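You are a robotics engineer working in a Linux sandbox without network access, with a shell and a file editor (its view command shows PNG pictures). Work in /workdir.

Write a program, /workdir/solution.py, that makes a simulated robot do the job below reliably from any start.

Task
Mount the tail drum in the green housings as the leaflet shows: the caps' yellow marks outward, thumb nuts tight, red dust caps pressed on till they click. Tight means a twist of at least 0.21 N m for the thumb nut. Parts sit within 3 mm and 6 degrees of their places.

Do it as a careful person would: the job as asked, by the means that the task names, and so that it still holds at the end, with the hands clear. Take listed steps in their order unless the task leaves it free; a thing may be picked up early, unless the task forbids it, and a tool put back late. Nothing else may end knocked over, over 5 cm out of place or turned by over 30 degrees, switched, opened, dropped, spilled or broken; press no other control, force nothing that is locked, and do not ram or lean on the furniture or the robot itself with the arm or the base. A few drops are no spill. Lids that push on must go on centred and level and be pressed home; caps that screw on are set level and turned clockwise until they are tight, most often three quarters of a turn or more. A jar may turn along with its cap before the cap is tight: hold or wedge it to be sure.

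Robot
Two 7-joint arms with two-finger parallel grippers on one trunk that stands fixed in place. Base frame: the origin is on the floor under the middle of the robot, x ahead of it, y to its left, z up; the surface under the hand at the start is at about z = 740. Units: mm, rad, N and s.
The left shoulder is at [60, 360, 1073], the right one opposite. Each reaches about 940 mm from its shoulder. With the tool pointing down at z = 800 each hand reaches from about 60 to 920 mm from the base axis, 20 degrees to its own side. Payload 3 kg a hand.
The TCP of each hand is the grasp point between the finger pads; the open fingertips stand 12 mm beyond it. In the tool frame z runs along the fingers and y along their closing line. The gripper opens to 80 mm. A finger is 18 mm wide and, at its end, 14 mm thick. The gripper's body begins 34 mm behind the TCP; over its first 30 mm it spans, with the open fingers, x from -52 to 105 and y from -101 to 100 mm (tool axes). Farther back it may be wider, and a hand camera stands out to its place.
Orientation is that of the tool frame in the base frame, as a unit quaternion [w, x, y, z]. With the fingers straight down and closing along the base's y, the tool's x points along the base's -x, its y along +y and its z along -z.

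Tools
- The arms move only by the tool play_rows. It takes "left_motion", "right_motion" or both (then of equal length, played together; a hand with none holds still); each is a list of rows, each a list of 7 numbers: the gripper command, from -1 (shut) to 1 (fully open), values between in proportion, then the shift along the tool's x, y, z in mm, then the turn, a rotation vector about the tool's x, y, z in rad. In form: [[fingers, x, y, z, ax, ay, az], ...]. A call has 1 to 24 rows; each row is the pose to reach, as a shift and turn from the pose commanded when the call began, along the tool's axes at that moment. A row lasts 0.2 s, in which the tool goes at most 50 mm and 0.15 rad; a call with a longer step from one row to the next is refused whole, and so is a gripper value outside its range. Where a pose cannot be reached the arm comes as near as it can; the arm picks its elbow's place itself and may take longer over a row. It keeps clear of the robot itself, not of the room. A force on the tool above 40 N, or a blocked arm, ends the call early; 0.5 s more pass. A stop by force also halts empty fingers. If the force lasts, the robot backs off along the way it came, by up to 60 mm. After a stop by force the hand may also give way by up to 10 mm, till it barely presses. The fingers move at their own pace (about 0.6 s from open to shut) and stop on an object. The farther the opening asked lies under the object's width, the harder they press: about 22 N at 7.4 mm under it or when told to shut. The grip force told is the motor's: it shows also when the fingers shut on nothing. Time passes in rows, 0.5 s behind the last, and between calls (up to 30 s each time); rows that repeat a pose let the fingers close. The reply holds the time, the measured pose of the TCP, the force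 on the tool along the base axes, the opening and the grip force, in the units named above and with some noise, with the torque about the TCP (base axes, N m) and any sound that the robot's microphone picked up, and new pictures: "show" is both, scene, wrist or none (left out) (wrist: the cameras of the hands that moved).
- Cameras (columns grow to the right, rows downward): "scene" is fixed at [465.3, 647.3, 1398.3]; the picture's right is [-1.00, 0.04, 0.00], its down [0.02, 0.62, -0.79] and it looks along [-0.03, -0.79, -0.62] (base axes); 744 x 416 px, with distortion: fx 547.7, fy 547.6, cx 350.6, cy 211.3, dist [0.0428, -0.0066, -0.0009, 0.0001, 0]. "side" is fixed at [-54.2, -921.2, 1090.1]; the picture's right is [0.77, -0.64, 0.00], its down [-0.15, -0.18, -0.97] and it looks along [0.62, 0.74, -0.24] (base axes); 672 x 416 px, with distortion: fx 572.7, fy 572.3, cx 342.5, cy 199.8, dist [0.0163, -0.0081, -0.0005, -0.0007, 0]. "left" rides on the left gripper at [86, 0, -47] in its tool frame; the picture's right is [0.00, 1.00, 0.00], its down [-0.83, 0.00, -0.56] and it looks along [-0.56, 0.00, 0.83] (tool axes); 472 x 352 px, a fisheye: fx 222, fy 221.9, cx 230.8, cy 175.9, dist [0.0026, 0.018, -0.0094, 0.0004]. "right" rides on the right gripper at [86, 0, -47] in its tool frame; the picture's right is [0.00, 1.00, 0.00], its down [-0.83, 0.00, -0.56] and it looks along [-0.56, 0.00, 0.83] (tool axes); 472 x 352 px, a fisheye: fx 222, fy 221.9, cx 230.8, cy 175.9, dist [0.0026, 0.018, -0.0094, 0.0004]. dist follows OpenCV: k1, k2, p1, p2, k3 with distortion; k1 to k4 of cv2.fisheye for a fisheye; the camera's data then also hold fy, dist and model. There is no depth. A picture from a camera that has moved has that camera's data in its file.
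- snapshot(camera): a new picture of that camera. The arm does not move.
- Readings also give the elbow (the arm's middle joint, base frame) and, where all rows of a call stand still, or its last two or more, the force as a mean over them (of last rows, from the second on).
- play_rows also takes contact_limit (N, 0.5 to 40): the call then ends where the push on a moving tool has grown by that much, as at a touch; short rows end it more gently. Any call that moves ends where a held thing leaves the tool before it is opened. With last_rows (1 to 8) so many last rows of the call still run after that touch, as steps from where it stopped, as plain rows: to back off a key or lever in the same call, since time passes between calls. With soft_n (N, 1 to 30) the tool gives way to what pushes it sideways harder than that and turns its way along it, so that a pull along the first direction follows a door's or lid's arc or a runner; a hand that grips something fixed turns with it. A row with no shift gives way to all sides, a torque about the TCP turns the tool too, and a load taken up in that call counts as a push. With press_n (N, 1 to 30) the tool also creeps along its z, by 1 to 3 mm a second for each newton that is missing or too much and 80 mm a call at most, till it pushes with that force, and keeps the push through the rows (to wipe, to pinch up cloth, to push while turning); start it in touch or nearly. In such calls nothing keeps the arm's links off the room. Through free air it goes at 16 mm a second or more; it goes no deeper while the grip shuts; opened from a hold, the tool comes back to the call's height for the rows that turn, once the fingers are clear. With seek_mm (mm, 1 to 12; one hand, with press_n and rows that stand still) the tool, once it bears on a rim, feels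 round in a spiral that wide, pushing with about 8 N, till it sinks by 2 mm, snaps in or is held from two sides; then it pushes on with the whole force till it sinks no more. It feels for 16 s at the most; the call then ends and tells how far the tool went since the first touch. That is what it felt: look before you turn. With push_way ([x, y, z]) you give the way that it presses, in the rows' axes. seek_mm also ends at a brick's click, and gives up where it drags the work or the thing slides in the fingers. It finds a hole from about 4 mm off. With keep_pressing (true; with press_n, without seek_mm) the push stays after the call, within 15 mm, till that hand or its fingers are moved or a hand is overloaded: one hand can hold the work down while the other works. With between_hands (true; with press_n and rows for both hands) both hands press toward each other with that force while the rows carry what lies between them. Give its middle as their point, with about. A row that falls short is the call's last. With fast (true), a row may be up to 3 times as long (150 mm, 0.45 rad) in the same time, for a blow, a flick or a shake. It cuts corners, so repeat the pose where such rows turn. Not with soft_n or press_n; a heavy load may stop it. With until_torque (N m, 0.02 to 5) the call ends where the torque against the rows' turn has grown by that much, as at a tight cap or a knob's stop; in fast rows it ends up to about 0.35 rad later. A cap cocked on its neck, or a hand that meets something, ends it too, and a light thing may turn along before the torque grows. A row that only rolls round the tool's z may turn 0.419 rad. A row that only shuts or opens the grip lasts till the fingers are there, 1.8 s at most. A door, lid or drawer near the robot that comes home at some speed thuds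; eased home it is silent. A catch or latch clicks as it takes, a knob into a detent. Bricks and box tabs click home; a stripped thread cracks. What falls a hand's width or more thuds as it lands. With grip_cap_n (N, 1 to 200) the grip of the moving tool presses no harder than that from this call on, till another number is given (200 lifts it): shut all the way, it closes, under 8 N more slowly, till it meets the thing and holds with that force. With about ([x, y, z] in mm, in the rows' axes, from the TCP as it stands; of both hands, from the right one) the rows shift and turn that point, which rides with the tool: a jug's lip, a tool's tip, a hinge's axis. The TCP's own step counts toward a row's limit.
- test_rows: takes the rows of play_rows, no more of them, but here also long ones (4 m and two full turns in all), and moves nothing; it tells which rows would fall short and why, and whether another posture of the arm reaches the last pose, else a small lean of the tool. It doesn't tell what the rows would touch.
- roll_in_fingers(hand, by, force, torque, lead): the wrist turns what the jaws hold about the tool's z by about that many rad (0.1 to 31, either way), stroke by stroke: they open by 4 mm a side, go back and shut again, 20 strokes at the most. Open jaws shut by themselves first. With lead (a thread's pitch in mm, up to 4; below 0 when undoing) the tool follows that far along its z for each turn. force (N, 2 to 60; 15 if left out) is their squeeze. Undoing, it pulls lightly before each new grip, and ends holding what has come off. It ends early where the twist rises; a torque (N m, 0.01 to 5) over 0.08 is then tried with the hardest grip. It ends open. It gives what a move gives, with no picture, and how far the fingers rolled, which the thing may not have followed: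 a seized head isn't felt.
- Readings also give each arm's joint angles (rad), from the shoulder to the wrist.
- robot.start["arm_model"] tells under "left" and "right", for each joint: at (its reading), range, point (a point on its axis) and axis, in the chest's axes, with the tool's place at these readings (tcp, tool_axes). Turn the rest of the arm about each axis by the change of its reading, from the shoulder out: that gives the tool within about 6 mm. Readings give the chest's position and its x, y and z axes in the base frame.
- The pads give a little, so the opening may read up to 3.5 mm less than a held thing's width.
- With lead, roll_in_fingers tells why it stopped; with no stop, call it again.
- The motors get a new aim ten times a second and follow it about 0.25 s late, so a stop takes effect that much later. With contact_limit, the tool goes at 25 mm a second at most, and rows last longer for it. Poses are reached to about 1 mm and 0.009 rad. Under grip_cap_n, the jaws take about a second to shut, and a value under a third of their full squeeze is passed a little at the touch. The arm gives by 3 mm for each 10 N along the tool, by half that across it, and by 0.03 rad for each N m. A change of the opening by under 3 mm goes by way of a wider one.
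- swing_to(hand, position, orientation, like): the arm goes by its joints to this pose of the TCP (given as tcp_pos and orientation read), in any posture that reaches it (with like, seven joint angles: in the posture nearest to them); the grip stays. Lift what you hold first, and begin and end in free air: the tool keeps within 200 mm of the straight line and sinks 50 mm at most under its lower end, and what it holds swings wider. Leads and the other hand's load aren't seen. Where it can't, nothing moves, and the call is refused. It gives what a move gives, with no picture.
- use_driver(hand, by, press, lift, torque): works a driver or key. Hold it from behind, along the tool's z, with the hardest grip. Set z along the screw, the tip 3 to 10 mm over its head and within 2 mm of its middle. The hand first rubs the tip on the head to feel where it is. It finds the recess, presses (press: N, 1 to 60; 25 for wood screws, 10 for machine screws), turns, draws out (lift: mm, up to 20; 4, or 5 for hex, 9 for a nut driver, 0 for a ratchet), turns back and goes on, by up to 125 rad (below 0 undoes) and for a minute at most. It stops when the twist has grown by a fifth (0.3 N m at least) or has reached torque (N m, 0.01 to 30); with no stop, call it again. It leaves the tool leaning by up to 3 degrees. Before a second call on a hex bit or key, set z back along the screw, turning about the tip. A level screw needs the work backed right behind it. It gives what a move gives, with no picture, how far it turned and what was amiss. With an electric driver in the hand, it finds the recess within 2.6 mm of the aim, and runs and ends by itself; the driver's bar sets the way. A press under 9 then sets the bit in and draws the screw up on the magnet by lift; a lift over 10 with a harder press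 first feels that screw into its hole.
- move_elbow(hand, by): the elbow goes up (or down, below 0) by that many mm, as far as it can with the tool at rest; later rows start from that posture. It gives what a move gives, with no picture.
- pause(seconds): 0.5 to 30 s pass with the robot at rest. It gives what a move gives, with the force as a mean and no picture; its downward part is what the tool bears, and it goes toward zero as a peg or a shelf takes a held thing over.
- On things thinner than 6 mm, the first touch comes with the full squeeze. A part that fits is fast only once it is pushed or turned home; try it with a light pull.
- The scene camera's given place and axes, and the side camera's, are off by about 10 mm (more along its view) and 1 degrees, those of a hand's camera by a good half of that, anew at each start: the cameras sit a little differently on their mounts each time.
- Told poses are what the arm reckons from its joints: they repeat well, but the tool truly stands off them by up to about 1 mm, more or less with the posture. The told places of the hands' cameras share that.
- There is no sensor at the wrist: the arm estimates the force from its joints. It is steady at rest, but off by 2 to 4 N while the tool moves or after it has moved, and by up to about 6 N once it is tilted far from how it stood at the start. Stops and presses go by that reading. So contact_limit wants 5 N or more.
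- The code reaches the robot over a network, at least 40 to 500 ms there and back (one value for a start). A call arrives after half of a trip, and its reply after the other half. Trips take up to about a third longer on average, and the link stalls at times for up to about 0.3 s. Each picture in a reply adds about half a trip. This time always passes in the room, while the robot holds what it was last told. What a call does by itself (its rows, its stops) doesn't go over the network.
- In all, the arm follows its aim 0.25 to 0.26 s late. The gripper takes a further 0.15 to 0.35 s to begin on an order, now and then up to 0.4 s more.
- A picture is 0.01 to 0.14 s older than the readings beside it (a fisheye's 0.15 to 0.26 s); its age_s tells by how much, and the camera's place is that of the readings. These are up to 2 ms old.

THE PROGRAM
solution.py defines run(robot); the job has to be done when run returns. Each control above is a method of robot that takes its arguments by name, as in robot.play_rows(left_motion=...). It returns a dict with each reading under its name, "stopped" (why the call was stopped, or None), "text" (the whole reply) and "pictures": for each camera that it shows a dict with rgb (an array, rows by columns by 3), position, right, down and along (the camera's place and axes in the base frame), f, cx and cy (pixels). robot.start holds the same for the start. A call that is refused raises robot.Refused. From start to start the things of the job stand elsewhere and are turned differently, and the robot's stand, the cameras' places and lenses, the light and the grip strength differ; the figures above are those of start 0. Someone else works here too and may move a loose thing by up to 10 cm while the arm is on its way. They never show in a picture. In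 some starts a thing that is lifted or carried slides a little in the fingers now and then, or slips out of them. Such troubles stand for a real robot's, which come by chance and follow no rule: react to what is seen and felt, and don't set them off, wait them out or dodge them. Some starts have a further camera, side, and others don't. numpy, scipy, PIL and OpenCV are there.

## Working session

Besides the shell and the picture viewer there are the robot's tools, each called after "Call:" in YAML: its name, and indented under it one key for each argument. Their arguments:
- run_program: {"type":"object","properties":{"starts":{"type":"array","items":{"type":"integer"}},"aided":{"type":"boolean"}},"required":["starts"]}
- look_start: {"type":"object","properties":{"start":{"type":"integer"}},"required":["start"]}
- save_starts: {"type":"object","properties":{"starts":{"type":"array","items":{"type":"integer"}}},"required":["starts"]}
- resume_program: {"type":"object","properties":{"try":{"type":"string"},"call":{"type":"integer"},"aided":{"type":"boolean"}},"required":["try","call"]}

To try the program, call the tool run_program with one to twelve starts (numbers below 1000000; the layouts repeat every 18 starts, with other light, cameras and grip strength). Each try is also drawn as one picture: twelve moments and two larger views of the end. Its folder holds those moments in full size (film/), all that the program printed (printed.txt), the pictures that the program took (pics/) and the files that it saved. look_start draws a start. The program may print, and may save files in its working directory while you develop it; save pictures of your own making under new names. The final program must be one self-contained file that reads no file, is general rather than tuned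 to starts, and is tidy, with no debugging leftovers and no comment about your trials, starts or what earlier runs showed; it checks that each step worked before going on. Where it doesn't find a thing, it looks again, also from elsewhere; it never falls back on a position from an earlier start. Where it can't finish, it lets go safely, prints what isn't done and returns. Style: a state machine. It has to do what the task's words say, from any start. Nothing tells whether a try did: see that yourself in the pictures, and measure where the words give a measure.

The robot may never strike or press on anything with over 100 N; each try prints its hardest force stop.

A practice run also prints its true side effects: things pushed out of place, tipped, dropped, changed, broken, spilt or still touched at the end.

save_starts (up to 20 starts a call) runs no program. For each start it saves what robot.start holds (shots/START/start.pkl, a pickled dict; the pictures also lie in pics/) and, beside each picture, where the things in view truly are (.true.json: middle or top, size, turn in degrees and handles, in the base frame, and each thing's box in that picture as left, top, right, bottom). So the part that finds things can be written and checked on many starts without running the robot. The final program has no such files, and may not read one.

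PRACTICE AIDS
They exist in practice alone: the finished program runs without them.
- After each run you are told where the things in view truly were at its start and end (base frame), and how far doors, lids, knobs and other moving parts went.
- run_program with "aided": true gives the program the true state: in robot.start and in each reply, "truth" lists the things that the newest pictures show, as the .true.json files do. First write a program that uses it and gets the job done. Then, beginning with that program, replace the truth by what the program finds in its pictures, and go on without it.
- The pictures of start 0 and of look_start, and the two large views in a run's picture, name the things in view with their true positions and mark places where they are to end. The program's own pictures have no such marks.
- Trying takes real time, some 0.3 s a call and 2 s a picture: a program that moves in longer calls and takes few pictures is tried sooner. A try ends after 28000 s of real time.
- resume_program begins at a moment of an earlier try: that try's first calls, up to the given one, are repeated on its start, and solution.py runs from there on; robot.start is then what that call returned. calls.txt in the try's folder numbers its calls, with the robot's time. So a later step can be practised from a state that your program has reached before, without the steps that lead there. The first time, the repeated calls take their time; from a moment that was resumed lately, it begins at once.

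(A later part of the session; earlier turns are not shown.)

```bash
cd /workdir; cat runs/012_start0/printed.txt | cut -c1-170 | tail -n +5
```

```text
pick left drum cost 0.9 True [415.39 -57.67 786.52] moved [0.75 0.68 0.12] merit 0.66 w 55.4 [0.26 0.   6.06] t66
pick right shaft cost 0.4 True [ 408.88 -218.62  768.1 ] moved [ 1.61 -0.75  0.17] merit 0.52 w 15.5 [0.6  0.   1.23] t88
   hold v32 shaft SLID [0.6  0.   1.23] firm [-2.1   0.47  0.64] free [-2.09  0.48  0.62] ax [0.   0.07 0.63] 0.71
   hold v33 shaft  [-1.49  0.47  1.87] firm [-0.01  0.1   0.06] free [-0.02  0.1   0.07] ax [-0.    0.02 -0.01] 0.75
   aim mismatch [1.37 2.4  1.67] rot [-0.   -0.02 -0.1 ] 0.78 shaft-drum [0. 0. 0.]
   strip [(75.2, 0.21), (77.45, 0.31)] floor 0.023
shaft 0.7999999999999972
pick right spacer cost 1.6 True [ 603.3  -476.22  752.84] moved [-0.61  1.07 -0.16] merit 0.65 w 25.2 [0.44 0.   6.68] t137
   hold v39 spacer  [0.44 0.   6.68] firm [-0.05  0.32 -0.11] free [ 0.8   0.56 -0.57] ax [0.   0.01 0.18] 0.69
   hold v40 spacer  [0.44 0.   6.68] firm [ 0.2   0.25 -0.12] free [ 0.79  0.27 -0.47] ax [0.   0.01 0.4 ] 0.71
   aim mismatch [1.33 2.13 0.85] rot [ 0.   -0.08 -0.02] 0.74 shaft-drum [-0.34 -0.03 -0.39]
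   strip [(75.2, 0.2), (77.2, 0.61)] floor 0.025
   fed err [ 0.39 -0.56 -0.06] [ 0.16  0.24 -0.13]
   strip [(75.45, 0.2), (77.2, 0.59)] floor 0.024
spacer 1 51.59966379271623 149.71920013427734
CHECKPOINT ring 64
pick right spacer cost 2.5 True [475.63 193.75 752.77] moved [-0.21  0.61 -0.17] merit 0.61 w 25.2 [0.04 0.   6.3 ] t185
   hold v46 spacer  [0.04 0.   6.3 ] firm [-0.18  0.22 -0.32] free [ 0.62  0.18 -0.68] ax [0.   0.01 0.5 ] 0.69
   hold v47 spacer  [0.04 0.   6.3 ] firm [-0.05  0.22 -0.31] free [ 0.88  0.21 -0.82] ax [-0.    0.01  0.43] 0.67
   aim mismatch [1.09 2.73 1.46] rot [ 0.    0.01 -0.1 ] 0.72 shaft-drum [ 0.03 -0.08 -0.73]
   strip [(75.2, 0.25), (77.45, 0.25)] floor 0.024
   fed err [-0.31 -0.47 -0.37] [-0.16  0.06  0.05]
   strip [(75.26937194208591, 0.2), (77.26937194208591, 0.65)] floor 0.026
spacer -1 -51.51937194208591 202.67179584503174
CHECKPOINT ring 85
pick right bearing cost 0.3 True [ 319.96 -118.15  759.88] moved [ 0.56  1.71 -0.04] merit 0.45 w 39.2 [-0.89  0.    0.07] t235
   hold v53 bearing  [-0.89  0.    0.07] firm [ 0.4   0.26 -0.14] free [ 0.63  0.27 -0.26] ax [0.   0.01 0.33] 0.57
   hold v54 bearing  [-0.89  0.    0.07] firm [ 0.34  0.31 -0.15] free [ 0.6   0.33 -0.27] ax [0.   0.01 0.32] 0.55
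   aim mismatch [1.13 1.74 1.16] rot [ 0.   -0.07 -0.02] 0.75 shaft-drum [-0.15 -0.01 -0.46]
   strip [(75.26937194208591, 0.21), (77.26937194208591, 0.64)] floor 0.031
   fed err [ 0.24 -1.13  0.14] [-0.16  0.13  0.04]
   strip [(75.26937194208591, 0.2), (77.26937194208591, 0.6)] floor 0.028
bearing 1 74.47271042042462 268.3225064277649
CHECKPOINT ring 106
pick right bearing cost 0.4 True [ 497.87 -474.22  759.74] moved [-1.16  1.46 -0.12] merit 0.58 w 39.2 [ 1.09  0.   -0.9 ] t279
   hold v60 bearing  [ 1.09  0.   -0.9 ] firm [-0.17  0.16  0.12] free [-0.43  0.19  0.27] ax [0.   0.   0.05] 0.60
   hold v61 bearing  [ 1.09  0.   -0.9 ] firm [-0.15  0.14  0.16] free [-0.39  0.17  0.27] ax [0.  0.  0.1] 0.56
   aim mismatch [1.06 2.21 1.57] rot [-0.   -0.01 -0.04] 0.75 shaft-drum [ 0.    0.14 -0.66]
   strip [(75.26937194208591, 0.34), (78.51937194208591, 0.24)] floor 0.029
   fed err [-0.51 -0.88  0.15] [ 0.16 -0.03 -0.25]
bearing -1 -73.04316597178035 318.82405257225037
CHECKPOINT ring 125
CHECKPOINT stack 125
   base v63 [0.05 0.79 0.15] [-0.1   0.03 -0.12] 0.83 319
   base v64 [0.3  0.87 0.66] [-0.13  0.12 -0.1 ] 0.76 800
   seat height -0.7740269572574334
CHECKPOINT seated 136
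   base v65 [-0.19  0.03  0.98] [-0.02  0.04 -0.16] 0.60 751
   out 3.1828945931605404 pushed to [ 0.31 87.06  8.29]
   base v66 [-0.16  0.06  0.91] [-0.05  0.04 -0.15] 0.60 1502
   bearing (<<run_path>.Pose object at 0x7fabc4349250>, 0.6959328746093754)
   base v67 [ 0.69  0.88 -0.02] [ 0.04 -0.14  0.18] 0.74 723
   out 5.787315181579345 pushed to [  0.31 -88.08   7.65]
   base v68 [ 0.66  0.89 -0.09] [ 0.03 -0.14  0.2 ] 0.70 1471
   bearing (<<run_path>.Pose object at 0x7fabc434a030>, 0.6703372620473823)
CHECKPOINT pushed 149
pick left disc cost 0.6 True [395.31 107.97 779.55] moved [0.56 1.   0.01] merit 0.68 w 7.2 [ 1.1  -0.   25.75] t368
   hold v71 disc  [ 1.1  -0.   25.75] firm [-0.18  0.09 -0.18] free [ 0.81  0.01 -1.44] ax [ 0.   -0.   -0.01] 0.55
   base v71 [-0.12  0.78  0.37] [-0.02 -0.03 -0.1 ] 0.75 969
   hold v72 disc  [ 1.1  -0.   25.75] firm [-0.15 -0.12  0.16] free [-0.61 -0.38  0.63] ax [-0.01 -0.   -0.  ] 0.63
   base v72 [-0.09  1.07  0.33] [-0.11 -0.03 -0.19] 0.73 1725
   [158 t375] play_rows stopped in row 3 (left hand): TOUCH []
   disc height 42.862156075523444
   base v73 [-0.16  1.14  0.18] [-0.13 -0.03 -0.21] 0.73 1592
   disc [-0.2  83.79 -3.2 ] [-0.01  1.    0.  ] 0.4200114253548565
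pick right disc cost 0.0 True [ 384.6  -444.44  779.61] moved [-0.61  0.38  0.03] merit 0.66 w 7.2 [ 0.18 -0.   26.72] t394
   hold v76 disc  [ 0.18 -0.   26.72] firm [-0.27 -0.33 -0.21] free [ 0.89 -0.25 -1.78] ax [ 0.   -0.   -0.02] 0.62
   base v76 [ 0.94  0.12 -0.13] [-0.05 -0.08  0.25] 0.80 944
   hold v77 disc  [ 0.18 -0.   26.72] firm [ 0.06 -0.36  0.34] free [-0.69 -0.47  0.79] ax [ 0.01 -0.    0.01] 0.62
   base v77 [ 1.15  0.22 -0.19] [-0.1  -0.1   0.29] 0.78 1719
   [173 t406] play_rows stopped in row 9 (right hand): TOUCH []
   disc height 5.669286658467513
   base v78 [ 1.28  0.37 -0.23] [-0.13 -0.09  0.3 ] 0.76 1602
   disc [ -0.94 -83.17   0.09] [-0.01  1.    0.03] 0.7324525315451849
CHECKPOINT discs 176
pick left cap cost 0.7 True [601.93 172.42 739.72] moved [ 0.43  0.96 -0.31] merit 0.65 w 32.0 [ 0.06 -0.   27.9 ] t425
   hold v81 cap  [ 0.06 -0.   27.9 ] firm [-0.02  0.19 -0.01] free [ 0.02  0.16 -0.04] ax [0.   0.01 0.  ] 0.66
   base v81 [-0.19  0.86  0.42] [-0.01 -0.03 -0.1 ] 0.76 698
   hold v82 cap  [ 0.06 -0.   27.9 ] firm [-0.03  0.14 -0.03] free [-0.02  0.06 -0.07] ax [0.   0.01 0.  ] 0.64
   base v82 [-0.17  0.81  0.32] [ 0.   -0.03 -0.15] 0.74 1152
   cap height -0.7525354587897937 [-1.5, -0.4, 1.2]
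   base v83 [-0.24  0.8   0.19] [-0.06 -0.04 -0.19] 0.63 1345
   cap [-0.05 75.79 -0.81] [0.   0.01 1.  ] 0.6930425612194446
pick right cap cost 1.1 False [ 704.86 -443.4   740.11] moved [ 2.35 -0.6   0.1 ] merit 0.25 w 41.4 None t457
pick right cap cost 0.2 False [ 700.62 -441.85  739.59] moved [-4.23  1.55 -0.52] merit 0.67 w 41.4 None t467
pick right cap cost 0.1 True [ 700.56 -441.44  739.21] moved [-0.07  0.41 -0.38] merit 0.66 w 32.0 [-0.04  0.   27.34] t480
   hold v92 cap  [-0.04  0.   27.34] firm [ 0.39  0.28 -0.09] free [ 0.44  0.28 -0.13] ax [ 0.42  0.02 -0.  ] 0.69
   base v92 [ 0.62 -0.07 -0.01] [-0.   -0.07  0.21] 0.70 530
   hold v93 cap  [-0.04  0.   27.34] firm [ 0.35  0.31 -0.09] free [ 0.39  0.29 -0.1 ] ax [0.52 0.02 0.  ] 0.72
   base v93 [ 0.38 -0.04 -0.12] [-0.01 -0.09  0.21] 0.69 893
   [206 t490] play_rows stopped in row 10 (right hand): TOUCH []
   cap height -0.6660896821465485 [-0.4, 1.5, -1.5]
   base v94 [0.65 0.45 0.86] [ 0.08 -0.1   0.17] 0.57 1117
   cap [  1.43 -75.94  -1.58] [-0.    0.01  1.  ] 0.7543425228969003
CHECKPOINT caps 210
pick right nut cost 0.0 True [427.12  37.22 747.35] moved [ 1.6   0.75 -0.11] merit 0.75 w 27.4 [ 0.66  0.   11.92] t513
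   hold v97 nut  [ 0.66  0.   11.92] firm [-0.33  0.05 -0.12] free [-0.05  0.19 -0.32] ax [-0.47 -0.    0.  ] 0.65
   base v97 [1.46 1.43 0.32] [ 0.09 -0.17  0.19] 0.77 509
   hold v98 nut  [ 0.66  0.   11.92] firm [-0.36  0.12 -0.15] free [-0.11  0.23 -0.32] ax [-0.54  0.    0.  ] 0.66
   base v98 [1.08 1.38 0.3 ] [ 0.09 -0.22  0.1 ] 0.68 962
   [221 t524] play_rows stopped in row 3 (right hand): TOUCH []
   nut height 15.484330127590624 [1.2, 0.8, 0.7]
CHECKPOINT nut 221
                                                                                                                                                                          
```

```bash
cd /workdir; ls; wc -l src/*.py *.py; cat src/a_vision.py src/b_shapes.py
```

```text
ba0.py
base0.py
build.py
cal1.py
dv.py
dv2.py
exp0.py
exp1.py
exp2.py
exp3.py
hook.py
lay.py
lay2.py
m1.py
m2.py
m3.py
m4.py
m5.py
m6.py
m7.py
mont.py
ortho.py
pics
plan.py
q.py
runs
sh.py
shots
showlog.py
solution.py
src
start0
td.py
td.sh
tg.py
v
vis0.py
   198 src/a_vision.py
   183 src/b_shapes.py
    73 src/c_parts.py
    88 src/d_calib.py
   202 src/e_find.py
   206 src/f_arm.py
   149 src/g_bench.py
   175 src/h_hands.py
   170 src/i_drum.py
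   166 src/j_mount.py
    82 ba0.py
    42 base0.py
     8 build.py
    73 cal1.py
     6 dv.py
    75 dv2.py
    31 exp0.py
    49 exp1.py
    11 exp2.py
    41 exp3.py
    74 hook.py
    12 lay.py
    21 lay2.py
    29 m1.py
    21 m2.py
    17 m3.py
    35 m4.py
    17 m5.py
    15 m6.py
    27 m7.py
    14 mont.py
    16 ortho.py
    22 plan.py
     7 q.py
     5 sh.py
     7 showlog.py
  1729 solution.py
    25 td.py
    21 tg.py
    34 vis0.py
  4176 total
"""Mounts the conveyor tail drum in its housings with two arms and the hand cameras."""
import itertools
from dataclasses import dataclass, field
from functools import cached_property, lru_cache

import cv2
import numpy as np
from scipy import ndimage
from scipy.optimize import least_squares
from scipy.spatial.transform import Rotation

DEG = np.pi / 180
EX, EY, EZ = np.eye(3)
HANDS = ("left", "right")
BENCH = 740.0


# ---------------------------------------------------------------- geometry

def unit(v):
    v = np.asarray(v, float)
    return v / (np.linalg.norm(v, axis=-1, keepdims=True) + 1e-12)


def norm(v):
    return float(np.linalg.norm(v))


def turn(rotvec):
    return cv2.Rodrigues(np.asarray(rotvec, float))[0]


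def rotvec_of(matrix):
    return Rotation.from_matrix(matrix).as_rotvec()


def ramp(value, zero, one):
    return np.clip((value - zero) / (one - zero), 0, 1)


def wrap(angle):
    return (angle + np.pi) % (2 * np.pi) - np.pi


def heading(v):
    return float(np.arctan2(v[1], v[0]))


def level(angle):
    return np.array([np.cos(angle), np.sin(angle), 0.0])


def turn_between(a, b):
    """The smallest rotation that takes direction a to direction b."""
    axis = np.cross(a, b)
    return turn(unit(axis) * np.arctan2(norm(axis), np.dot(a, b)))


class Pose:
    """A rigid placement: rotation R and position p."""

    def __init__(self, p=(0, 0, 0), R=np.eye(3)):
        self.p, self.R = np.array(p, float), np.array(R, float)

    def __matmul__(self, other):
        return Pose(self.p + self.R @ other.p, self.R @ other.R)

    def __call__(self, points):
        return np.asarray(points, float) @ self.R.T + self.p

    @property
    def inv(self):
        return Pose(-self.R.T @ self.p, self.R.T)

    @property
    def axis(self):
        return self.R[:, 2]

    def shifted(self, by):
        return Pose(self.p + by, self.R)

    def nudged(self, step):
        """Shifted by step[:3] and turned by step[3:] about its own origin (outer axes)."""
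        return Pose(self.p + step[:3], turn(step[3:]) @ self.R)

    @staticmethod
    def along(p, axis):
        """The pose with its z along the axis and its x level."""
        z = unit(axis)
        x = unit(np.cross(EZ, z)) if abs(z[2]) < 0.99 else unit(np.cross(EY, z))
        return Pose(p, np.column_stack([x, np.cross(z, x), z]))


# ---------------------------------------------------------------- pictures

class View:
    """A fisheye picture of a hand camera, with the poses of the camera and of its tool."""

    def __init__(self, picture):
        self.rgb = np.asarray(picture["rgb"], np.float32)
        u, _, vt = np.linalg.svd(np.array([picture[k] for k in ("right", "down", "along")]).T)
        self.told = self.pose = Pose(picture["position"], u @ vt)
        self.focal = np.array([picture["f"], picture["fy"]])
        self.centre = np.array([picture["cx"], picture["cy"]])
        self.dist = np.array(picture["dist"], float)
        self.tool = None
        self.screens = []

    @cached_property
    def opponent(self):
        """Brightness and two colour differences, in which edges are sought."""
        mix = np.array([[0.3, 0.5, 0.2], [1.5, -1.5, 0], [0.6, 0.6, -1.2]], np.float32)
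        return cv2.GaussianBlur(self.rgb, (0, 0), 0.6) @ mix.T

    @cached_property
    def tints(self):
        """How well each pixel matches each material, judged against the bench's own colour."""
        log = np.log(cv2.GaussianBlur(self.rgb, (0, 0), 0.7) + 6)
        tone = np.stack([log[..., 0] - log[..., 1], log[..., 1] - log[..., 2], log[..., 1]], -1)
        wood = np.array([0.24, 0.39, 4.84], np.float32)
        for width in (0.14, 0.08):
            near = (np.abs(tone - wood) < [width, 1.4 * width, 1]).all(-1)
            if near.mean() > 0.03:
                wood = np.median(tone[near], 0)
        red, yellow, light = np.moveaxis(tone - wood, -1, 0)
        grey = ramp(np.hypot(red + 0.2, yellow + 0.33), 0.24, 0.13)
        glare = ramp(self.rgb[..., :2].min(-1), 225, 245)
        return {
            "wood": ramp(np.hypot(red, 0.7 * (yellow - 0.02)), 0.17, 0.09),
            "brass": np.maximum(ramp(yellow - 1.3 * red, 0.1, 0.24) * ramp(red, -0.3, -0.2), 0.8 * glare),
            "grey": grey,
            "black": grey * ramp(light, -0.15, -0.45),
            "steel": np.maximum(grey, ramp(red, 0.1, 0.2) * ramp(red - yellow, 0.55, 0.35) * ramp(yellow - 1.3 * red, 0.1, 0)),
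            "green": ramp(red, -0.27, -0.38) * ramp(yellow, -0.55, -0.42),
            "blue": ramp(yellow, -0.45, -0.62) * ramp(red, -0.18, -0.3),
            "red": ramp(red, 0.25, 0.45) * ramp(red - yellow, 0.3, 0.5),
        }

    def shows(self, points):
        """Which points are in the picture and not behind the hand."""
        flat = points.reshape(-1, 3)
        shown = self.inside(self.project(flat))
        for shape, place in self.screens:
            shown[shown] = ~shape.blocks(place.inv(self.pose.p), place.inv(flat[shown]), shrink=-0.8)
        return shown.reshape(points.shape[:-1])

    @cached_property
    def clear(self):
        """A map that is 1 where the picture shows the room and not the hand."""
        rows, columns = self.rgb.shape[:2]
        pixels = np.stack(np.meshgrid(np.arange(0.5, columns, 2), np.arange(0.5, rows, 2)), -1)
        return cv2.resize(self.shows(self.pose(self.rays(pixels) * 200)).astype(np.float32), (columns, rows))

    @cached_property
    def bare_wood(self):
        return self.tints["wood"] * self.clear

    def _stretch(self, angle):
        a, k = angle * angle, self.dist
        return 1 + a * (k[0] + a * (k[1] + a * (k[2] + a * k[3])))

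    def project(self, points):
        q = (np.asarray(points, float) - self.pose.p) @ self.pose.R
        radius = np.hypot(q[..., 0], q[..., 1]) + 1e-9
        angle = np.minimum(np.arctan2(radius, q[..., 2]), 1.45)
        return q[..., :2] * (angle * self._stretch(angle) / radius)[..., None] * self.focal + self.centre

    def rays(self, pixels):
        """Unit rays in the camera's own axes."""
        m = (np.asarray(pixels, float) - self.centre) / self.focal
        radius = np.linalg.norm(m, axis=-1) + 1e-12
        angle = radius
        for _ in range(5):
            angle = radius / self._stretch(angle)
        return np.concatenate([m * (np.sin(angle) / radius)[..., None], np.cos(angle)[..., None]], -1)

    def inside(self, pixels, margin=3):
        rows, columns = self.rgb.shape[:2]
        u, v = pixels[..., 0], pixels[..., 1]
        return ((u > margin) & (u < columns - 1 - margin) & (v > margin) & (v < rows - 1 - margin)
                & (np.hypot(u - self.centre[0], v - self.centre[1]) < 1.03 * self.focal[0] - margin))


def sample(image, pixels, how=cv2.INTER_LINEAR):
    """The image's values at pixel positions of any shape."""
    shape = pixels.shape[:-1]
    flat = pixels.reshape(-1, 2).astype(np.float32)
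    width = 256
    padded = np.zeros((-(-max(len(flat), 1) // width) * width, 2), np.float32)
    padded[:len(flat)] = flat
    values = cv2.remap(image, padded.reshape(-1, width, 2), None, how, borderMode=cv2.BORDER_REPLICATE)
    return values.reshape(-1, *image.shape[2:])[:len(flat)].reshape(*shape, *image.shape[2:])


def on_plane(camera, rays, height):
    """Where rays (in the camera's axes) meet the level plane at this height."""
    way = rays @ camera.R.T
    return camera.p + way * ((height - camera.p[2]) / np.minimum(way[..., 2], -1e-3))[..., None]


# ---------------------------------------------------------------- shapes

class Shape:
    """A thing's sharp edges and the boxes and upright cylinders that fill it, in its own axes."""

    def __init__(self):
        self.points, self.tangents = np.zeros((0, 3)), np.zeros((0, 3))
        self.barrels, self.solids = [], []

    def _add(self, points, tangents):
        self.points = np.vstack([self.points, points])
        self.tangents = np.vstack([self.tangents, np.broadcast_to(tangents, points.shape)])
        return self

    def line(self, *corners):
        for a, b in zip(np.array(corners[:-1], float), np.array(corners[1:], float)):
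            count = max(1, round(norm(b - a) / 2))
            self._add(a + np.outer((np.arange(count) + 0.5) / count, b - a), unit(b - a))
        return self

    def arc(self, centre, radius, u=EX, v=EY, start=0.0, end=2 * np.pi):
        count = max(6, round((end - start) * np.sqrt(radius) * 2.2))
        angle = start + (end - start) * (np.arange(count)[:, None] + 0.5) / count
        return self._add(np.array(centre) + radius * (np.cos(angle) * u + np.sin(angle) * v),
                         np.cos(angle) * v - np.sin(angle) * u)

    def box(self, low, high):
        low, high = np.array(low, float), np.array(high, float)
        self.solids.append((False, (low + high) / 2, np.abs(high - low) / 2))
        return self

    def cylinder(self, radius, low, high, chamfer=0.0, at=(0, 0), rims=(0, 1)):
        self.barrels.append((np.array([*at, 0.0]), radius, low + chamfer + 0.5, high - chamfer - 0.5))
        self.solids.append((True, np.array([*at, (low + high) / 2]),
                            np.array([radius - chamfer / 2] * 2 + [(high - low - chamfer) / 2])))
        for rim in rims:
            self.arc([*at, (low + chamfer / 2, high - chamfer / 2)[rim]], radius - chamfer / 2)
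        return self

    def ring(self, radius, *heights):
        for height in heights:
            self.arc([0, 0, height], radius)
        return self

    def blocks(self, eye, points, shrink=0.35):
        """Which points are hidden from the eye by this shape."""
        hidden = np.zeros(len(points), bool)
        way = points - eye
        way = np.where(np.abs(way) < 1e-9, 1e-9, way)
        for is_round, centre, half in self.solids:
            origin, half = eye - centre, half - shrink
            near, far = (-half * np.sign(way) - origin) / way, (half * np.sign(way) - origin) / way
            if is_round:
                a, b = (way[:, :2] ** 2).sum(1), way[:, :2] @ origin[:2]
                square = b * b - a * (origin[:2] @ origin[:2] - half[0] ** 2)
                root = np.sqrt(np.maximum(square, 0))
                near[:, 0], far[:, 0] = (-b - root) / a, (-b + root) / a
            hidden |= np.maximum(near.max(1), 0) < np.minimum(far.min(1), 1)
        return hidden

    def edges(self, eye):
        """Points and tangents of the edges and outlines that the shape shows to the eye."""
        points, tangents = [self.points], [self.tangents]
        for at, radius, low, high in self.barrels:
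            distance = norm((eye - at)[:2])
            if distance > radius * 1.05:
                heights = np.linspace(low, high, max(3, round((high - low) / 1.5)))
                for side in (-1, 1):
                    foot = at + radius * level(heading(eye - at) + side * np.arccos(radius / distance))
                    points.append(foot + np.outer(heights, EZ))
                    tangents.append(np.tile(EZ, (len(heights), 1)))
        points, tangents = np.vstack(points), np.vstack(tangents)
        shown = ~self.blocks(eye, points)
        return points[shown], tangents[shown]

    @cached_property
    def cloud(self):
        """Points that fill the shape, about 4 mm apart."""
        clouds = []
        for is_round, centre, half in self.solids:
            steps = [np.linspace(-h, h, int(h / 2) + 2) for h in half]
            grid = np.stack(np.meshgrid(*steps), -1).reshape(-1, 3)
            if is_round:
                grid[:, :2] *= (half[0] / np.maximum(np.hypot(grid[:, 0], grid[:, 1]), half[0]))[:, None]
            clouds.append(grid + centre)
        return np.vstack(clouds)

    @cached_property
    def bounds(self):
        return self.cloud.min(0), self.cloud.max(0)

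    @cached_property
    def core(self):
        """Some sixty points spread through the shape, a little inside its skin."""
        cloud = self.cloud
        picked, distance = [], np.linalg.norm(cloud - cloud.mean(0), axis=1)
        for _ in range(60):
            picked.append(cloud[distance.argmax()])
            distance = np.minimum(distance, np.linalg.norm(cloud - picked[-1], axis=1))
        return picked - 1.2 * unit(picked - cloud.mean(0))

    def gap(self, points):
        """Each point's distance from the shape, below zero inside it."""
        gaps = []
        for is_round, centre, half in self.solids:
            over = np.abs(points - centre) - half
            if is_round:
                over = np.stack([np.linalg.norm((points - centre)[..., :2], axis=-1) - half[0], over[..., 2]], -1)
            gaps.append(np.linalg.norm(np.maximum(over, 0), axis=-1) + np.minimum(over.max(-1), 0))
        return np.min(gaps, 0)


def shown_edges(shape, pose, view, screens=()):
    """The shape's edges in the base frame that are in the picture and behind no screen."""
    points, tangents = shape.edges(pose.inv(view.pose.p))
    points, tangents = pose(points), tangents @ pose.R.T
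    shown = view.shows(points)
    for other, place in screens:
        shown &= ~other.blocks(place.inv(view.pose.p), place.inv(points), shrink=-0.8)
    return points[shown], tangents[shown]


def seek_edges(view, points, tangents, reach):
    """For each point: the image normal, the offset along it of the best edge nearby, its strength."""
    pixels = view.project(points)
    along = unit(view.project(points + 0.2 * tangents) - pixels)
    normal = along[:, ::-1] * [-1, 1]
    offsets = np.arange(-reach - 1, reach + 1.01, 0.5)
    spots = pixels[:, None] + offsets[:, None] * normal[:, None]
    profile = sum(sample(view.opponent, spots + k * along[:, None]) for k in (-1, 0, 1)) / 3
    slope = np.linalg.norm(profile[:, 2:] - profile[:, :-2], axis=-1)
    inner = slope[:, 1:-1]
    strength = inner / (profile[:, 2:-2, 0] + 60)
    peak = (inner >= slope[:, :-2]) & (inner > slope[:, 2:])
    merit = peak * np.tanh(strength / 0.12) * np.exp(-0.5 * (offsets[2:-2] / (0.6 * reach)) ** 2)
    rows, best = np.arange(len(points)), merit.argmax(1)
    before, top, after = (slope[rows, best + k] for k in range(3))
    fine = 0.25 * (after - before) / np.maximum(2 * top - before - after, 1e-3)
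    return normal, offsets[2:-2][best] + np.clip(fine, -0.3, 0.3), strength[rows, best] * peak[rows, best]


@dataclass
class Fit:
    """A fitted pose; support is the share of the expected edges that lie where they should."""
    pose: Pose
    support: float
    count: int


def fit(shape, guess, views, spread, axes=np.eye(3), screens=(), reaches=(5, 4, 3, 2, 1.5, 1.5)):
    """Moves the shape onto the edges in the pictures.

    spread holds how far the guess may be off along (mm) and about (degrees) the given axes.
    """
    frame = np.kron(np.eye(2), axes)
    prior = frame @ np.diag(1 / (np.array(spread, float) * np.repeat([1, DEG], 3)) ** 2) @ frame.T
    pose, support, count = guess, 0.0, 0
    for reach in reaches:
        slopes, offsets, trusts = [], [], []
        for view in views:
            points, tangents = shown_edges(shape, pose, view, screens)
            if len(points) < 8:
                continue
            normal, offset, strength = seek_edges(view, points, tangents, reach)
            pixels = view.project(points)
            pull = np.stack([((view.project(points + 0.1 * e) - pixels) * normal).sum(1) for e in np.eye(3)], 1) * 10
            slopes.append(np.hstack([pull, np.cross(points - pose.p, pull)]))
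            offsets.append(offset)
            trusts.append(np.tanh(strength / 0.06) ** 2)
        if not slopes:
            return Fit(guess, 0.0, 0)
        slope, offset, trust = np.vstack(slopes), np.concatenate(offsets), np.concatenate(trusts)
        count = len(offset)
        moved = np.concatenate([pose.p - guess.p, rotvec_of(pose.R @ guess.R.T)])
        step = np.zeros(6)
        for _ in range(4):
            weight = trust / (1 + ((offset - slope @ step) / (0.35 * reach)) ** 2) ** 2 * 4 / max(1, count / 60)
            step = np.linalg.solve(slope.T * weight @ slope + prior, slope.T * weight @ offset - prior @ moved)
        support = float(np.mean(trust * np.exp(-0.5 * ((offset - slope @ step) / 0.8) ** 2)))
        pose = pose.nudged(step)
    return Fit(pose, support, count)
```

```bash
cd /workdir; cat src/c_parts.py src/d_calib.py src/e_find.py
```

```text
# ---------------------------------------------------------------- the parts of the kit

AXIS_HEIGHT = 44.0                  # of the drum's axis and the housings' tops, over the bench
HOUSING_Y, STUD_X, STUD_TOP = 75.8, 46.0, 37.5
GROOVE_Y = 83.3
FLANGE, NIPPLE_TOP = 22.0, 45.5     # over the cap's foot


def base_shape():
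    """The plate with both housings; the origin is the middle of the drum's axis, which is y."""
    shape, floor = Shape(), -38.0
    inner, outer = HOUSING_Y - 16, HOUSING_Y + 16
    shape.box([-70, -115, -AXIS_HEIGHT], [70, 115, floor])
    shape.line(*[[70 * a, 115 * b, floor] for a, b in ((1, 1), (1, -1), (-1, -1), (-1, 1), (1, 1))])
    outline = ((58, inner), (13.7, inner), (13.7, 64), (20.2, 64), (20.2, 79), (23.2, 79), (23.2, 87.6),
               (20.2, 87.6), (20.2, outer), (58, outer), (58, inner))
    for b in (-1, 1):
        shape.box([-58, b * inner, floor], [58, b * outer, -23.2])
        for radius, y in ((13.7, inner), (13.7, 64), (20.2, 79), (20.2, 87.6), (20.2, outer)):
            shape.arc([0, b * y, 0], radius, EX, -EZ, 0, np.pi)
        for y in (inner, outer):
            shape.line([-58, b * y, 0], [-58, b * y, floor], [58, b * y, floor], [58, b * y, 0])
        for a in (-1, 1):
            shape.box([a * 20.2, b * inner, floor], [a * 58, b * outer, 0])
            shape.line(*[[a * x, b * y, 0] for x, y in outline])
            shape.line([a * 58, b * inner, floor], [a * 58, b * outer, floor])
            shape.cylinder(4, 0, STUD_TOP, 0.8, at=(a * STUD_X, b * HOUSING_Y), rims=(1,))
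    return shape


def cap_shape():
    """A housing cap; the origin is the middle of its foot, the yellow marks are on its +y side."""
    shape, hump = Shape(), 31.0
    start = np.arcsin(FLANGE / hump)
    waist = hump * np.cos(start)
    for a in (-1, 1):
        shape.box([a * 20, -16, 0], [a * 58, 16, FLANGE]).arc([a * STUD_X, 0, FLANGE], 4.55)
        shape.line(*[[a * x, y, FLANGE] for x, y in ((waist, -16), (58, -16), (58, 16), (waist, 16), (waist, -16))])
        shape.line([a * 21, -16, 0], [a * 58, -16, 0], [a * 58, 16, 0], [a * 21, 16, 0])
        shape.line([a * 58, 11.5, FLANGE], [a * 25, 11.5, FLANGE], [a * 25, 16, FLANGE])
        shape.arc([0, a * 16, 0], hump, EX, EZ, start, np.pi - start)
        for y in (-16, 16):
            shape.line([a * 58, y, 0], [a * 58, y, FLANGE])
    shape.box([-21, -16, 14], [21, 16, 22.5]).box([-13, -16, 20], [13, 16, 28.5])
    return shape.cylinder(3.1, 36, NIPPLE_TOP, 1, rims=(1,))


def hand_shape(opening):
    """The gripper in its tool's axes."""
    shape, gap = Shape(), opening / 2
    for side in (-1, 1):
        for thick, near, far, low, high in ((9, 0, 14, -10, 12), (9, 3, 19, -17, -9), (10, 8, 26, -25, -16),
                                            (12, 14, 32, -36, -24)):
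            shape.box([-thick, side * (gap + near), low], [thick, side * (gap + far), high])
    return shape.box([-33, -101, -34], [33, 101, -110]).box([-52, -35, -34], [33, 35, -110])


CAMERA_BODY = Shape().box([30, -32, -34], [105, 32, -85])
BASE = base_shape()
SIZES = {"drum": (28, 38.2), "shaft": (8, 78), "spacer": (13, 12.5), "bearing": (20, 7), "disc": (23, 4),
         "cap": (58, 16), "nut": (14, 7.5), "dust cap": (7, 8)}     # radius and half length
SHAPES = {
    "drum": Shape().cylinder(28, -38.2, 38.2, 2).ring(22.3, -38.2, 38.2).ring(8, -38.2, 38.2),
    "shaft": Shape().cylinder(8, -78, 78, 1.4, rims=()).ring(8, -76, 76).ring(6.8, -78, 78),
    "spacer": Shape().cylinder(13, -12.5, 12.5, 0.8).ring(8.4, -12.5, 12.5),
    "bearing": Shape().cylinder(20, -7, 7, 0.9).ring(17, -7, 7).ring(11, -7, 7),
    "disc": Shape().cylinder(23, -4, 4, 0.8),
    "cap": cap_shape(),
    "nut": Shape().cylinder(13.9, -2.8, 7.5, 0.6).ring(4.4, 7.5).cylinder(8, -7.5, -2.8, rims=(0,)),
    "dust cap": Shape().cylinder(6.9, -8, 6).cylinder(4.5, 6, 8, rims=(1,)),
}


# ---------------------------------------------------------------- how a camera really sits

GRAIN_CELL = 0.7


def wood_grain(view, grid):
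    """The bench's fine pattern as seen from above, and where the view shows bare wood."""
    pixels = view.project(grid)
    rgb = sample(view.rgb, pixels, cv2.INTER_CUBIC).clip(0) + 1
    grey, soft = rgb.sum(2), cv2.GaussianBlur(rgb, (0, 0), 2)
    fine = cv2.GaussianBlur(grey, (0, 0), 1.0) / cv2.GaussianBlur(grey, (0, 0), 4) - 1
    red, yellow = soft[..., 0] / soft[..., 1], soft[..., 1] / soft[..., 2]
    bare = (red > 1.05) & (red < 1.8) & (yellow > 1.2) & (yellow < 2.6) & (np.abs(fine) < 0.08)
    bare &= view.inside(pixels) & (np.linalg.norm(grid - view.pose.p, axis=-1) < 280)
    bare = cv2.erode(bare.astype(np.uint8), np.ones((7, 7)))
    return fine * bare, bare


def match_peak(scores):
    """The place of a clear peak in a map of scores, from the map's middle, or None."""
    _, top, _, (x, y) = cv2.minMaxLoc(scores)
    if top < 0.55 or min(x, y) == 0 or max(x, y) == len(scores) - 1:
        return None
    s = scores[y - 1:y + 2, x - 1:x + 2]
    mixed = (s[0, 0] + s[2, 2] - s[0, 2] - s[2, 0]) / 4
    curvature = [[s[1, 0] + s[1, 2] - 2 * top, mixed], [mixed, s[0, 1] + s[2, 1] - 2 * top]]
    fine = np.linalg.lstsq(curvature, [(s[1, 0] - s[1, 2]) / 2, (s[0, 1] - s[2, 1]) / 2], rcond=None)[0]
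    return None if np.abs(fine).max() > 1 else np.array([x, y]) - len(scores) // 2 + fine


def grain_tracks(views, centre, reach):
    """Patches of wood that several views show: lists of (view number, ray)."""
    cells, half = 520, 16
    steps = (np.arange(cells) - cells / 2) * GRAIN_CELL
    grid = np.stack([*np.meshgrid(centre[0] + steps, centre[1] + steps), np.full((cells, cells), BENCH)], -1)
    grains, bares = zip(*[wood_grain(view, grid) for view in views])
    whole = [cv2.boxFilter(bare.astype(np.float32), -1, (2 * half + 1,) * 2) > 0.97 for bare in bares]
    wide, tracks = half + reach, []
    for y, x in itertools.product(range(wide + 1, cells - wide - 1, 22), repeat=2):
        seeing = sorted((k for k in range(len(views)) if whole[k][y, x]),
                        key=lambda k: norm(views[k].pose.p - grid[y, x]))
        spots = [(k, grid[y, x]) for k in seeing[:1]]
        for k in seeing[1:]:
            patch = grains[seeing[0]][y - half:y + half + 1, x - half:x + half + 1]
            around = grains[k][y - wide:y + wide + 1, x - wide:x + wide + 1]
            shift = match_peak(cv2.matchTemplate(around, patch, cv2.TM_CCOEFF_NORMED))
            if shift is not None:
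                spots.append((k, grid[y, x] + GRAIN_CELL * np.append(shift, 0)))
        if len(spots) > 1:
            tracks.append([(k, views[k].rays(views[k].project(spot))) for k, spot in spots])
    return tracks


def mount_error(views, centre):
    """The camera's true pose in its told one, from how the wood moves between views, or None."""
    scale, guess = np.repeat([1, 0.01], 3), np.zeros(6)
    for reach, jitter in ((30, False), (8, False), (4, True)):
        tracks = grain_tracks(views, centre, reach)
        if len(tracks) < 25:
            return None
        track = np.array([n for n, spots in enumerate(tracks) for _ in spots])
        source = np.array([k for spots in tracks for k, _ in spots])
        rays = np.array([ray for spots in tracks for _, ray in spots])

        def misfit(x):
            spots, nearness = np.zeros((len(rays), 2)), np.zeros((len(rays), 1))
            for k, view in enumerate(views):
                camera = view.told @ Pose().nudged(x[:6] * scale)
                if jitter:
                    camera = camera.nudged(x[6 * k + 6:6 * k + 12] * scale)
                hits = on_plane(camera, rays[source == k], BENCH)
                spots[source == k] = hits[:, :2]
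                nearness[source == k] = 200 / np.linalg.norm(hits - camera.p, axis=1, keepdims=True)
            means = np.stack([np.bincount(track, column) for column in spots.T], 1) / np.bincount(track)[:, None]
            return np.concatenate([((spots - means[track]) * nearness / (0.15 if jitter else 0.4)).ravel(),
                                   x[:6] / np.repeat([8, 1.5], 3),
                                   (x[6:].reshape(-1, 6) / np.repeat([0.3, 0.15], 3)).ravel()])

        start = np.concatenate([guess, np.zeros(6 * len(views) * jitter)])
        best = least_squares(misfit, start, loss="cauchy" if jitter else "soft_l1", f_scale=1.5, max_nfev=30)
        guess = best.x[:6]
        error = Pose().nudged(guess * scale)
        for view in views:
            view.pose = view.told @ error
    well_seen = np.sum(np.bincount(source) >= 10) >= 4
    return error if well_seen and np.median(np.abs(best.fun[:2 * len(rays)])) < 1.5 else None


# ---------------------------------------------------------------- finding things

COUNTS = {"drum": 1, "shaft": 1, "spacer": 2, "bearing": 2, "disc": 2, "cap": 2, "nut": 4, "dust cap": 2}
TINTS = {"drum": "black", "shaft": "grey", "spacer": "brass", "bearing": "steel", "disc": "blue",
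         "cap": "green", "nut": "brass", "dust cap": "red"}
# How a part can rest: the height of its origin over the bench, and whether its z is upright.
RESTS = {
    "drum": ((28, False), (46.5, False)),
    "shaft": ((28, False), (8, False)),
    "spacer": ((13, False), (12.5, True)),
    "bearing": ((20, False), (7, True)),
    "disc": ((40, False), (4, True)),
    "cap": ((0, True),),
    "nut": ((7.5, True),),
    "dust cap": ((8, True),),
}
CELL = 3.0
FAN = np.array([level(angle)[:2] for angle in np.arange(20) * np.pi / 10])


@dataclass(eq=False)
class Part:
    """A part of the kit where it was last seen."""
    kind: str
    pose: Pose
    merit: float = 1.0
    failed: list = field(default_factory=list)      # tool poses at which taking it did not work

    @property
    def shape(self):
        return SHAPES[self.kind]

    @property
    def upright(self):
        return abs(self.pose.axis[2]) > 0.7

    @property
    def round(self):
        """Whether the part is the same from all sides."""
        return not has_yaw(self.kind, self.upright)

    def misses(self, tool):
        """A cost for the failed tries that had the fingers about where this tool pose has them."""
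        return 3.0 * sum(norm(other.p - tool.p) < 8 and abs(other.R[:, 1] @ tool.R[:, 1]) > 0.9 for other in self.failed)


def resting(kind, spot, height, upright, yaw):
    place = [spot[0], spot[1], BENCH + height]
    return Pose(place, turn(yaw * EZ)) if upright else Pose.along(place, level(yaw))


def floor_grid(centre, half):
    xs, ys = (c + np.arange(-h, h + 1, CELL) for c, h in zip(centre, half))
    return np.stack([*np.meshgrid(xs, ys, indexing="ij"), np.full((len(xs), len(ys)), BENCH)], -1)


def plan_view(views, points, tints):
    """The tints at the points as the views agree on them, the nearer views counting more."""
    total, weights = np.zeros((*points.shape[:-1], len(tints))), np.full(points.shape[:-1], 1e-3)
    for view in views:
        pixels = view.project(points)
        weight = sample(view.clear, pixels) * (250 / np.linalg.norm(points - view.pose.p, axis=-1).clip(200)) ** 4
        total += weight[..., None] * np.stack([sample(view.tints[tint], pixels) for tint in tints], -1)
        weights += weight
    return np.moveaxis(total / weights[..., None], -1, 0).astype(np.float32)


def best_views(views, point, count=4):
    """The nearest views that show this place."""
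    around = point + np.array([[0, 0, 0], [12, 0, 0], [-12, 0, 0], [0, 12, 0], [0, -12, 0]])
    showing = [view for view in views if sample(view.clear, view.project(around)).mean() > 0.7]
    showing.sort(key=lambda view: norm(view.pose.p - point))
    return [view for view in showing[:count] if norm(view.pose.p - point) < 1.6 * norm(showing[0].pose.p - point)]


def outline(pixels, margin):
    """Evenly spread points on the convex outline of each set of pixels, moved out by the margin."""
    corners = np.take_along_axis(pixels, (pixels @ FAN.T).argmax(1)[..., None], 1) + margin * FAN
    corners = np.concatenate([corners, corners[:, :1]], 1)
    run = np.linalg.norm(np.diff(corners, axis=1, prepend=corners[:, :1]), axis=-1).cumsum(1)
    lanes = 2 * np.arange(len(pixels))[:, None]
    known, wanted = (run / run[:, -1:] + lanes).ravel(), np.arange(0.5, 40) / 40 + lanes
    return np.stack([np.interp(wanted, known, corners[..., k].ravel()) for k in (0, 1)], -1)


def colour_match(kind, poses, views):
    """For each pose: how much more of the part's colour lies in its outline than round it, and the wood round it."""
    points = np.array([pose(SHAPES[kind].core) for pose in poses])
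    sums = np.zeros((5, len(poses)))
    for view in views:
        pixels = view.project(points)
        around = outline(pixels, 1.5 + 3 * view.focal[0] / norm(view.pose.p - poses[0].p))
        inner, outer = sample(view.clear, pixels), sample(view.clear, around)
        own = view.tints[TINTS[kind]]
        sums += [(sample(own, pixels) * inner).sum(1), inner.sum(1), (sample(own, around) * outer).sum(1),
                 (sample(view.tints["wood"], around) * outer).sum(1), outer.sum(1)]
    return sums[0] / (sums[1] + 3) - sums[2] / (sums[4] + 1), sums[3] / (sums[4] + 1)


def has_yaw(kind, upright):
    return kind == "cap" or not upright


def footprint_peaks(kind, rest, grid, views):
    """Places and yaws at which the part's footprint matches its colour in the plan view, the best first."""
    own = plan_view(views, grid + EZ * (rest[0] or FLANGE), [TINTS[kind]])[0]
    shape = SHAPES[kind]
    reach = CELL * (np.abs(shape.core).max() // CELL + 6)
    window = floor_grid((0, 0), (reach, reach)) + EZ * (rest[0] or FLANGE - 3)
    yaws, scores = np.arange(0, 180, 7.5) * DEG if has_yaw(kind, rest[1]) else [0.0], []
    for yaw in yaws:
        gap = shape.gap(resting(kind, (0, 0), *rest, yaw).inv(window))
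        inner, outer = ramp(gap, 1.5, -1.5), ramp(gap, 2, 5) * ramp(gap, 14, 11)
        scores.append(cv2.filter2D(own, -1, (inner / inner.sum() - outer / outer.sum()).astype(np.float32)))
    score, turned = np.max(scores, 0), np.argmax(scores, 0)
    peaks = map(tuple, np.argwhere((score == ndimage.maximum_filter(score, 9)) & (score > 0.12)))
    return [(grid[peak], yaws[turned[peak]]) for peak in sorted(peaks, key=lambda peak: -score[peak])]


def slide_onto(kind, rest, spot, yaw, views):
    """The resting pose near this spot and yaw whose outline best holds the part's colour."""
    yaws = (0, -1, 1) if has_yaw(kind, rest[1]) else (0,)
    moves = np.array(list(itertools.product((0, -1, 1), (0, -1, 1), yaws))) * [3, 3, 8 * DEG]
    state = np.array([spot[0], spot[1], yaw])
    for share in (1, 0.7, 0.5, 0.3):
        trials = state + moves * share
        poses = [resting(kind, trial, *rest, trial[2]) for trial in trials]
        contrast, wood = colour_match(kind, poses, views)
        best = contrast.argmax()
        state = trials[best]
    return poses[best], contrast[best] * ramp(wood[best], 0, 0.6)


def marks_outward(pose, views):
    """The cap's pose, turned end for end if its yellow marks are on the other side."""
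    strip = np.array([[x, 13.7, FLANGE] for x in (-54, -46, -38, -30, 30, 38, 46, 54)])
    options = [pose, Pose(pose.p, pose.R @ turn(np.pi * EZ))]
    return max(options, key=lambda option: plan_view(views, option(strip), ["brass"]).mean())


def fit_resting(kind, guess, views, off=3.0):
    """Fits a part that rests at a known height."""
    upright = abs(guess.axis[2]) > 0.7
    if kind == "cap":
        guess = marks_outward(guess, views)
    swing = 0.01 if upright and kind != "cap" else 2.5 * off
    return fit(SHAPES[kind], guess, views, [off, off, 0.4, 0.3, 0.3, swing])


def appraise(kind, guess, views, off=3.0):
    """The part as fitted near the guess, with a merit from its colour and its edges."""
    result = fit_resting(kind, guess, views, off)
    contrast, wood = colour_match(kind, [result.pose], views)
    return Part(kind, result.pose, float(np.sqrt(max(contrast[0], 0) * ramp(wood[0], 0, 0.6)) * result.support))


def find_parts(kind, views, centre, half, ignore=lambda spot: False):
    """Parts of one kind in a rectangle of the bench, the likeliest first."""
    grid, found = floor_grid(centre, half), []
    for rest in RESTS[kind]:
        trials = []
        for spot, yaw in [peak for peak in footprint_peaks(kind, rest, grid, views) if not ignore(peak[0])][:24]:
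            near = best_views(views, spot + EZ * rest[0])
            if near:
                trials.append((*slide_onto(kind, rest, spot, yaw, near), yaw, near))
        for pose, colour, yaw, near in sorted(trials, key=lambda trial: -trial[1])[:2 * COUNTS[kind] + 4]:
            if colour > 0.1:
                guesses = [pose]
                if kind in ("spacer", "bearing") and not rest[1]:
                    guesses += [slide_onto(kind, rest, pose.p, yaw + k * 36 * DEG, near)[0] for k in range(1, 5)]
                found += [appraise(kind, guess, near) for guess in guesses]
    return distinct(found)


def distinct(parts):
    """The parts without the poorer of any two that would fill the same room."""
    kept = []
    for part in sorted(parts, key=lambda part: -part.merit):
        points = part.pose(part.shape.core)
        if not any(np.mean(other.shape.gap(other.pose.inv(points)) < 3) > 0.2 for other in kept):
            kept.append(part)
    return kept


def find_base(views):
    """The base plate with its two housings, its y toward the robot's left."""
    grid = floor_grid((550, 0), (400, 500))
    green, grey = plan_view(views, grid + EZ * (AXIS_HEIGHT - 8), ["green", "grey"])
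    kernel_grid, best = floor_grid((0, 0), (120, 120)), (0, None)
    for yaw in np.arange(-88, 90, 4) * DEG:
        x, y, _ = np.abs(np.moveaxis(kernel_grid @ turn(yaw * EZ), -1, 0))
        housings, plate = (x < 58) & (np.abs(y - HOUSING_Y) < 16), (x < 45) & (y < 35)
        score = (cv2.filter2D(green, -1, housings.astype(np.float32) / housings.sum())
                 * cv2.filter2D(grey, -1, plate.astype(np.float32) / plate.sum()))
        if score.max() > best[0]:
            best = score.max(), Pose(grid.reshape(-1, 3)[score.argmax()] + EZ * AXIS_HEIGHT, turn(yaw * EZ))
    if best[0] < 0.3:
        return None
    near = best_views(views, best[1].p, 6)
    return fit(BASE, best[1], near, [6, 6, 0.5, 0.2, 0.2, 4], reaches=(8, 6, 4, 3, 2, 1.5))
```

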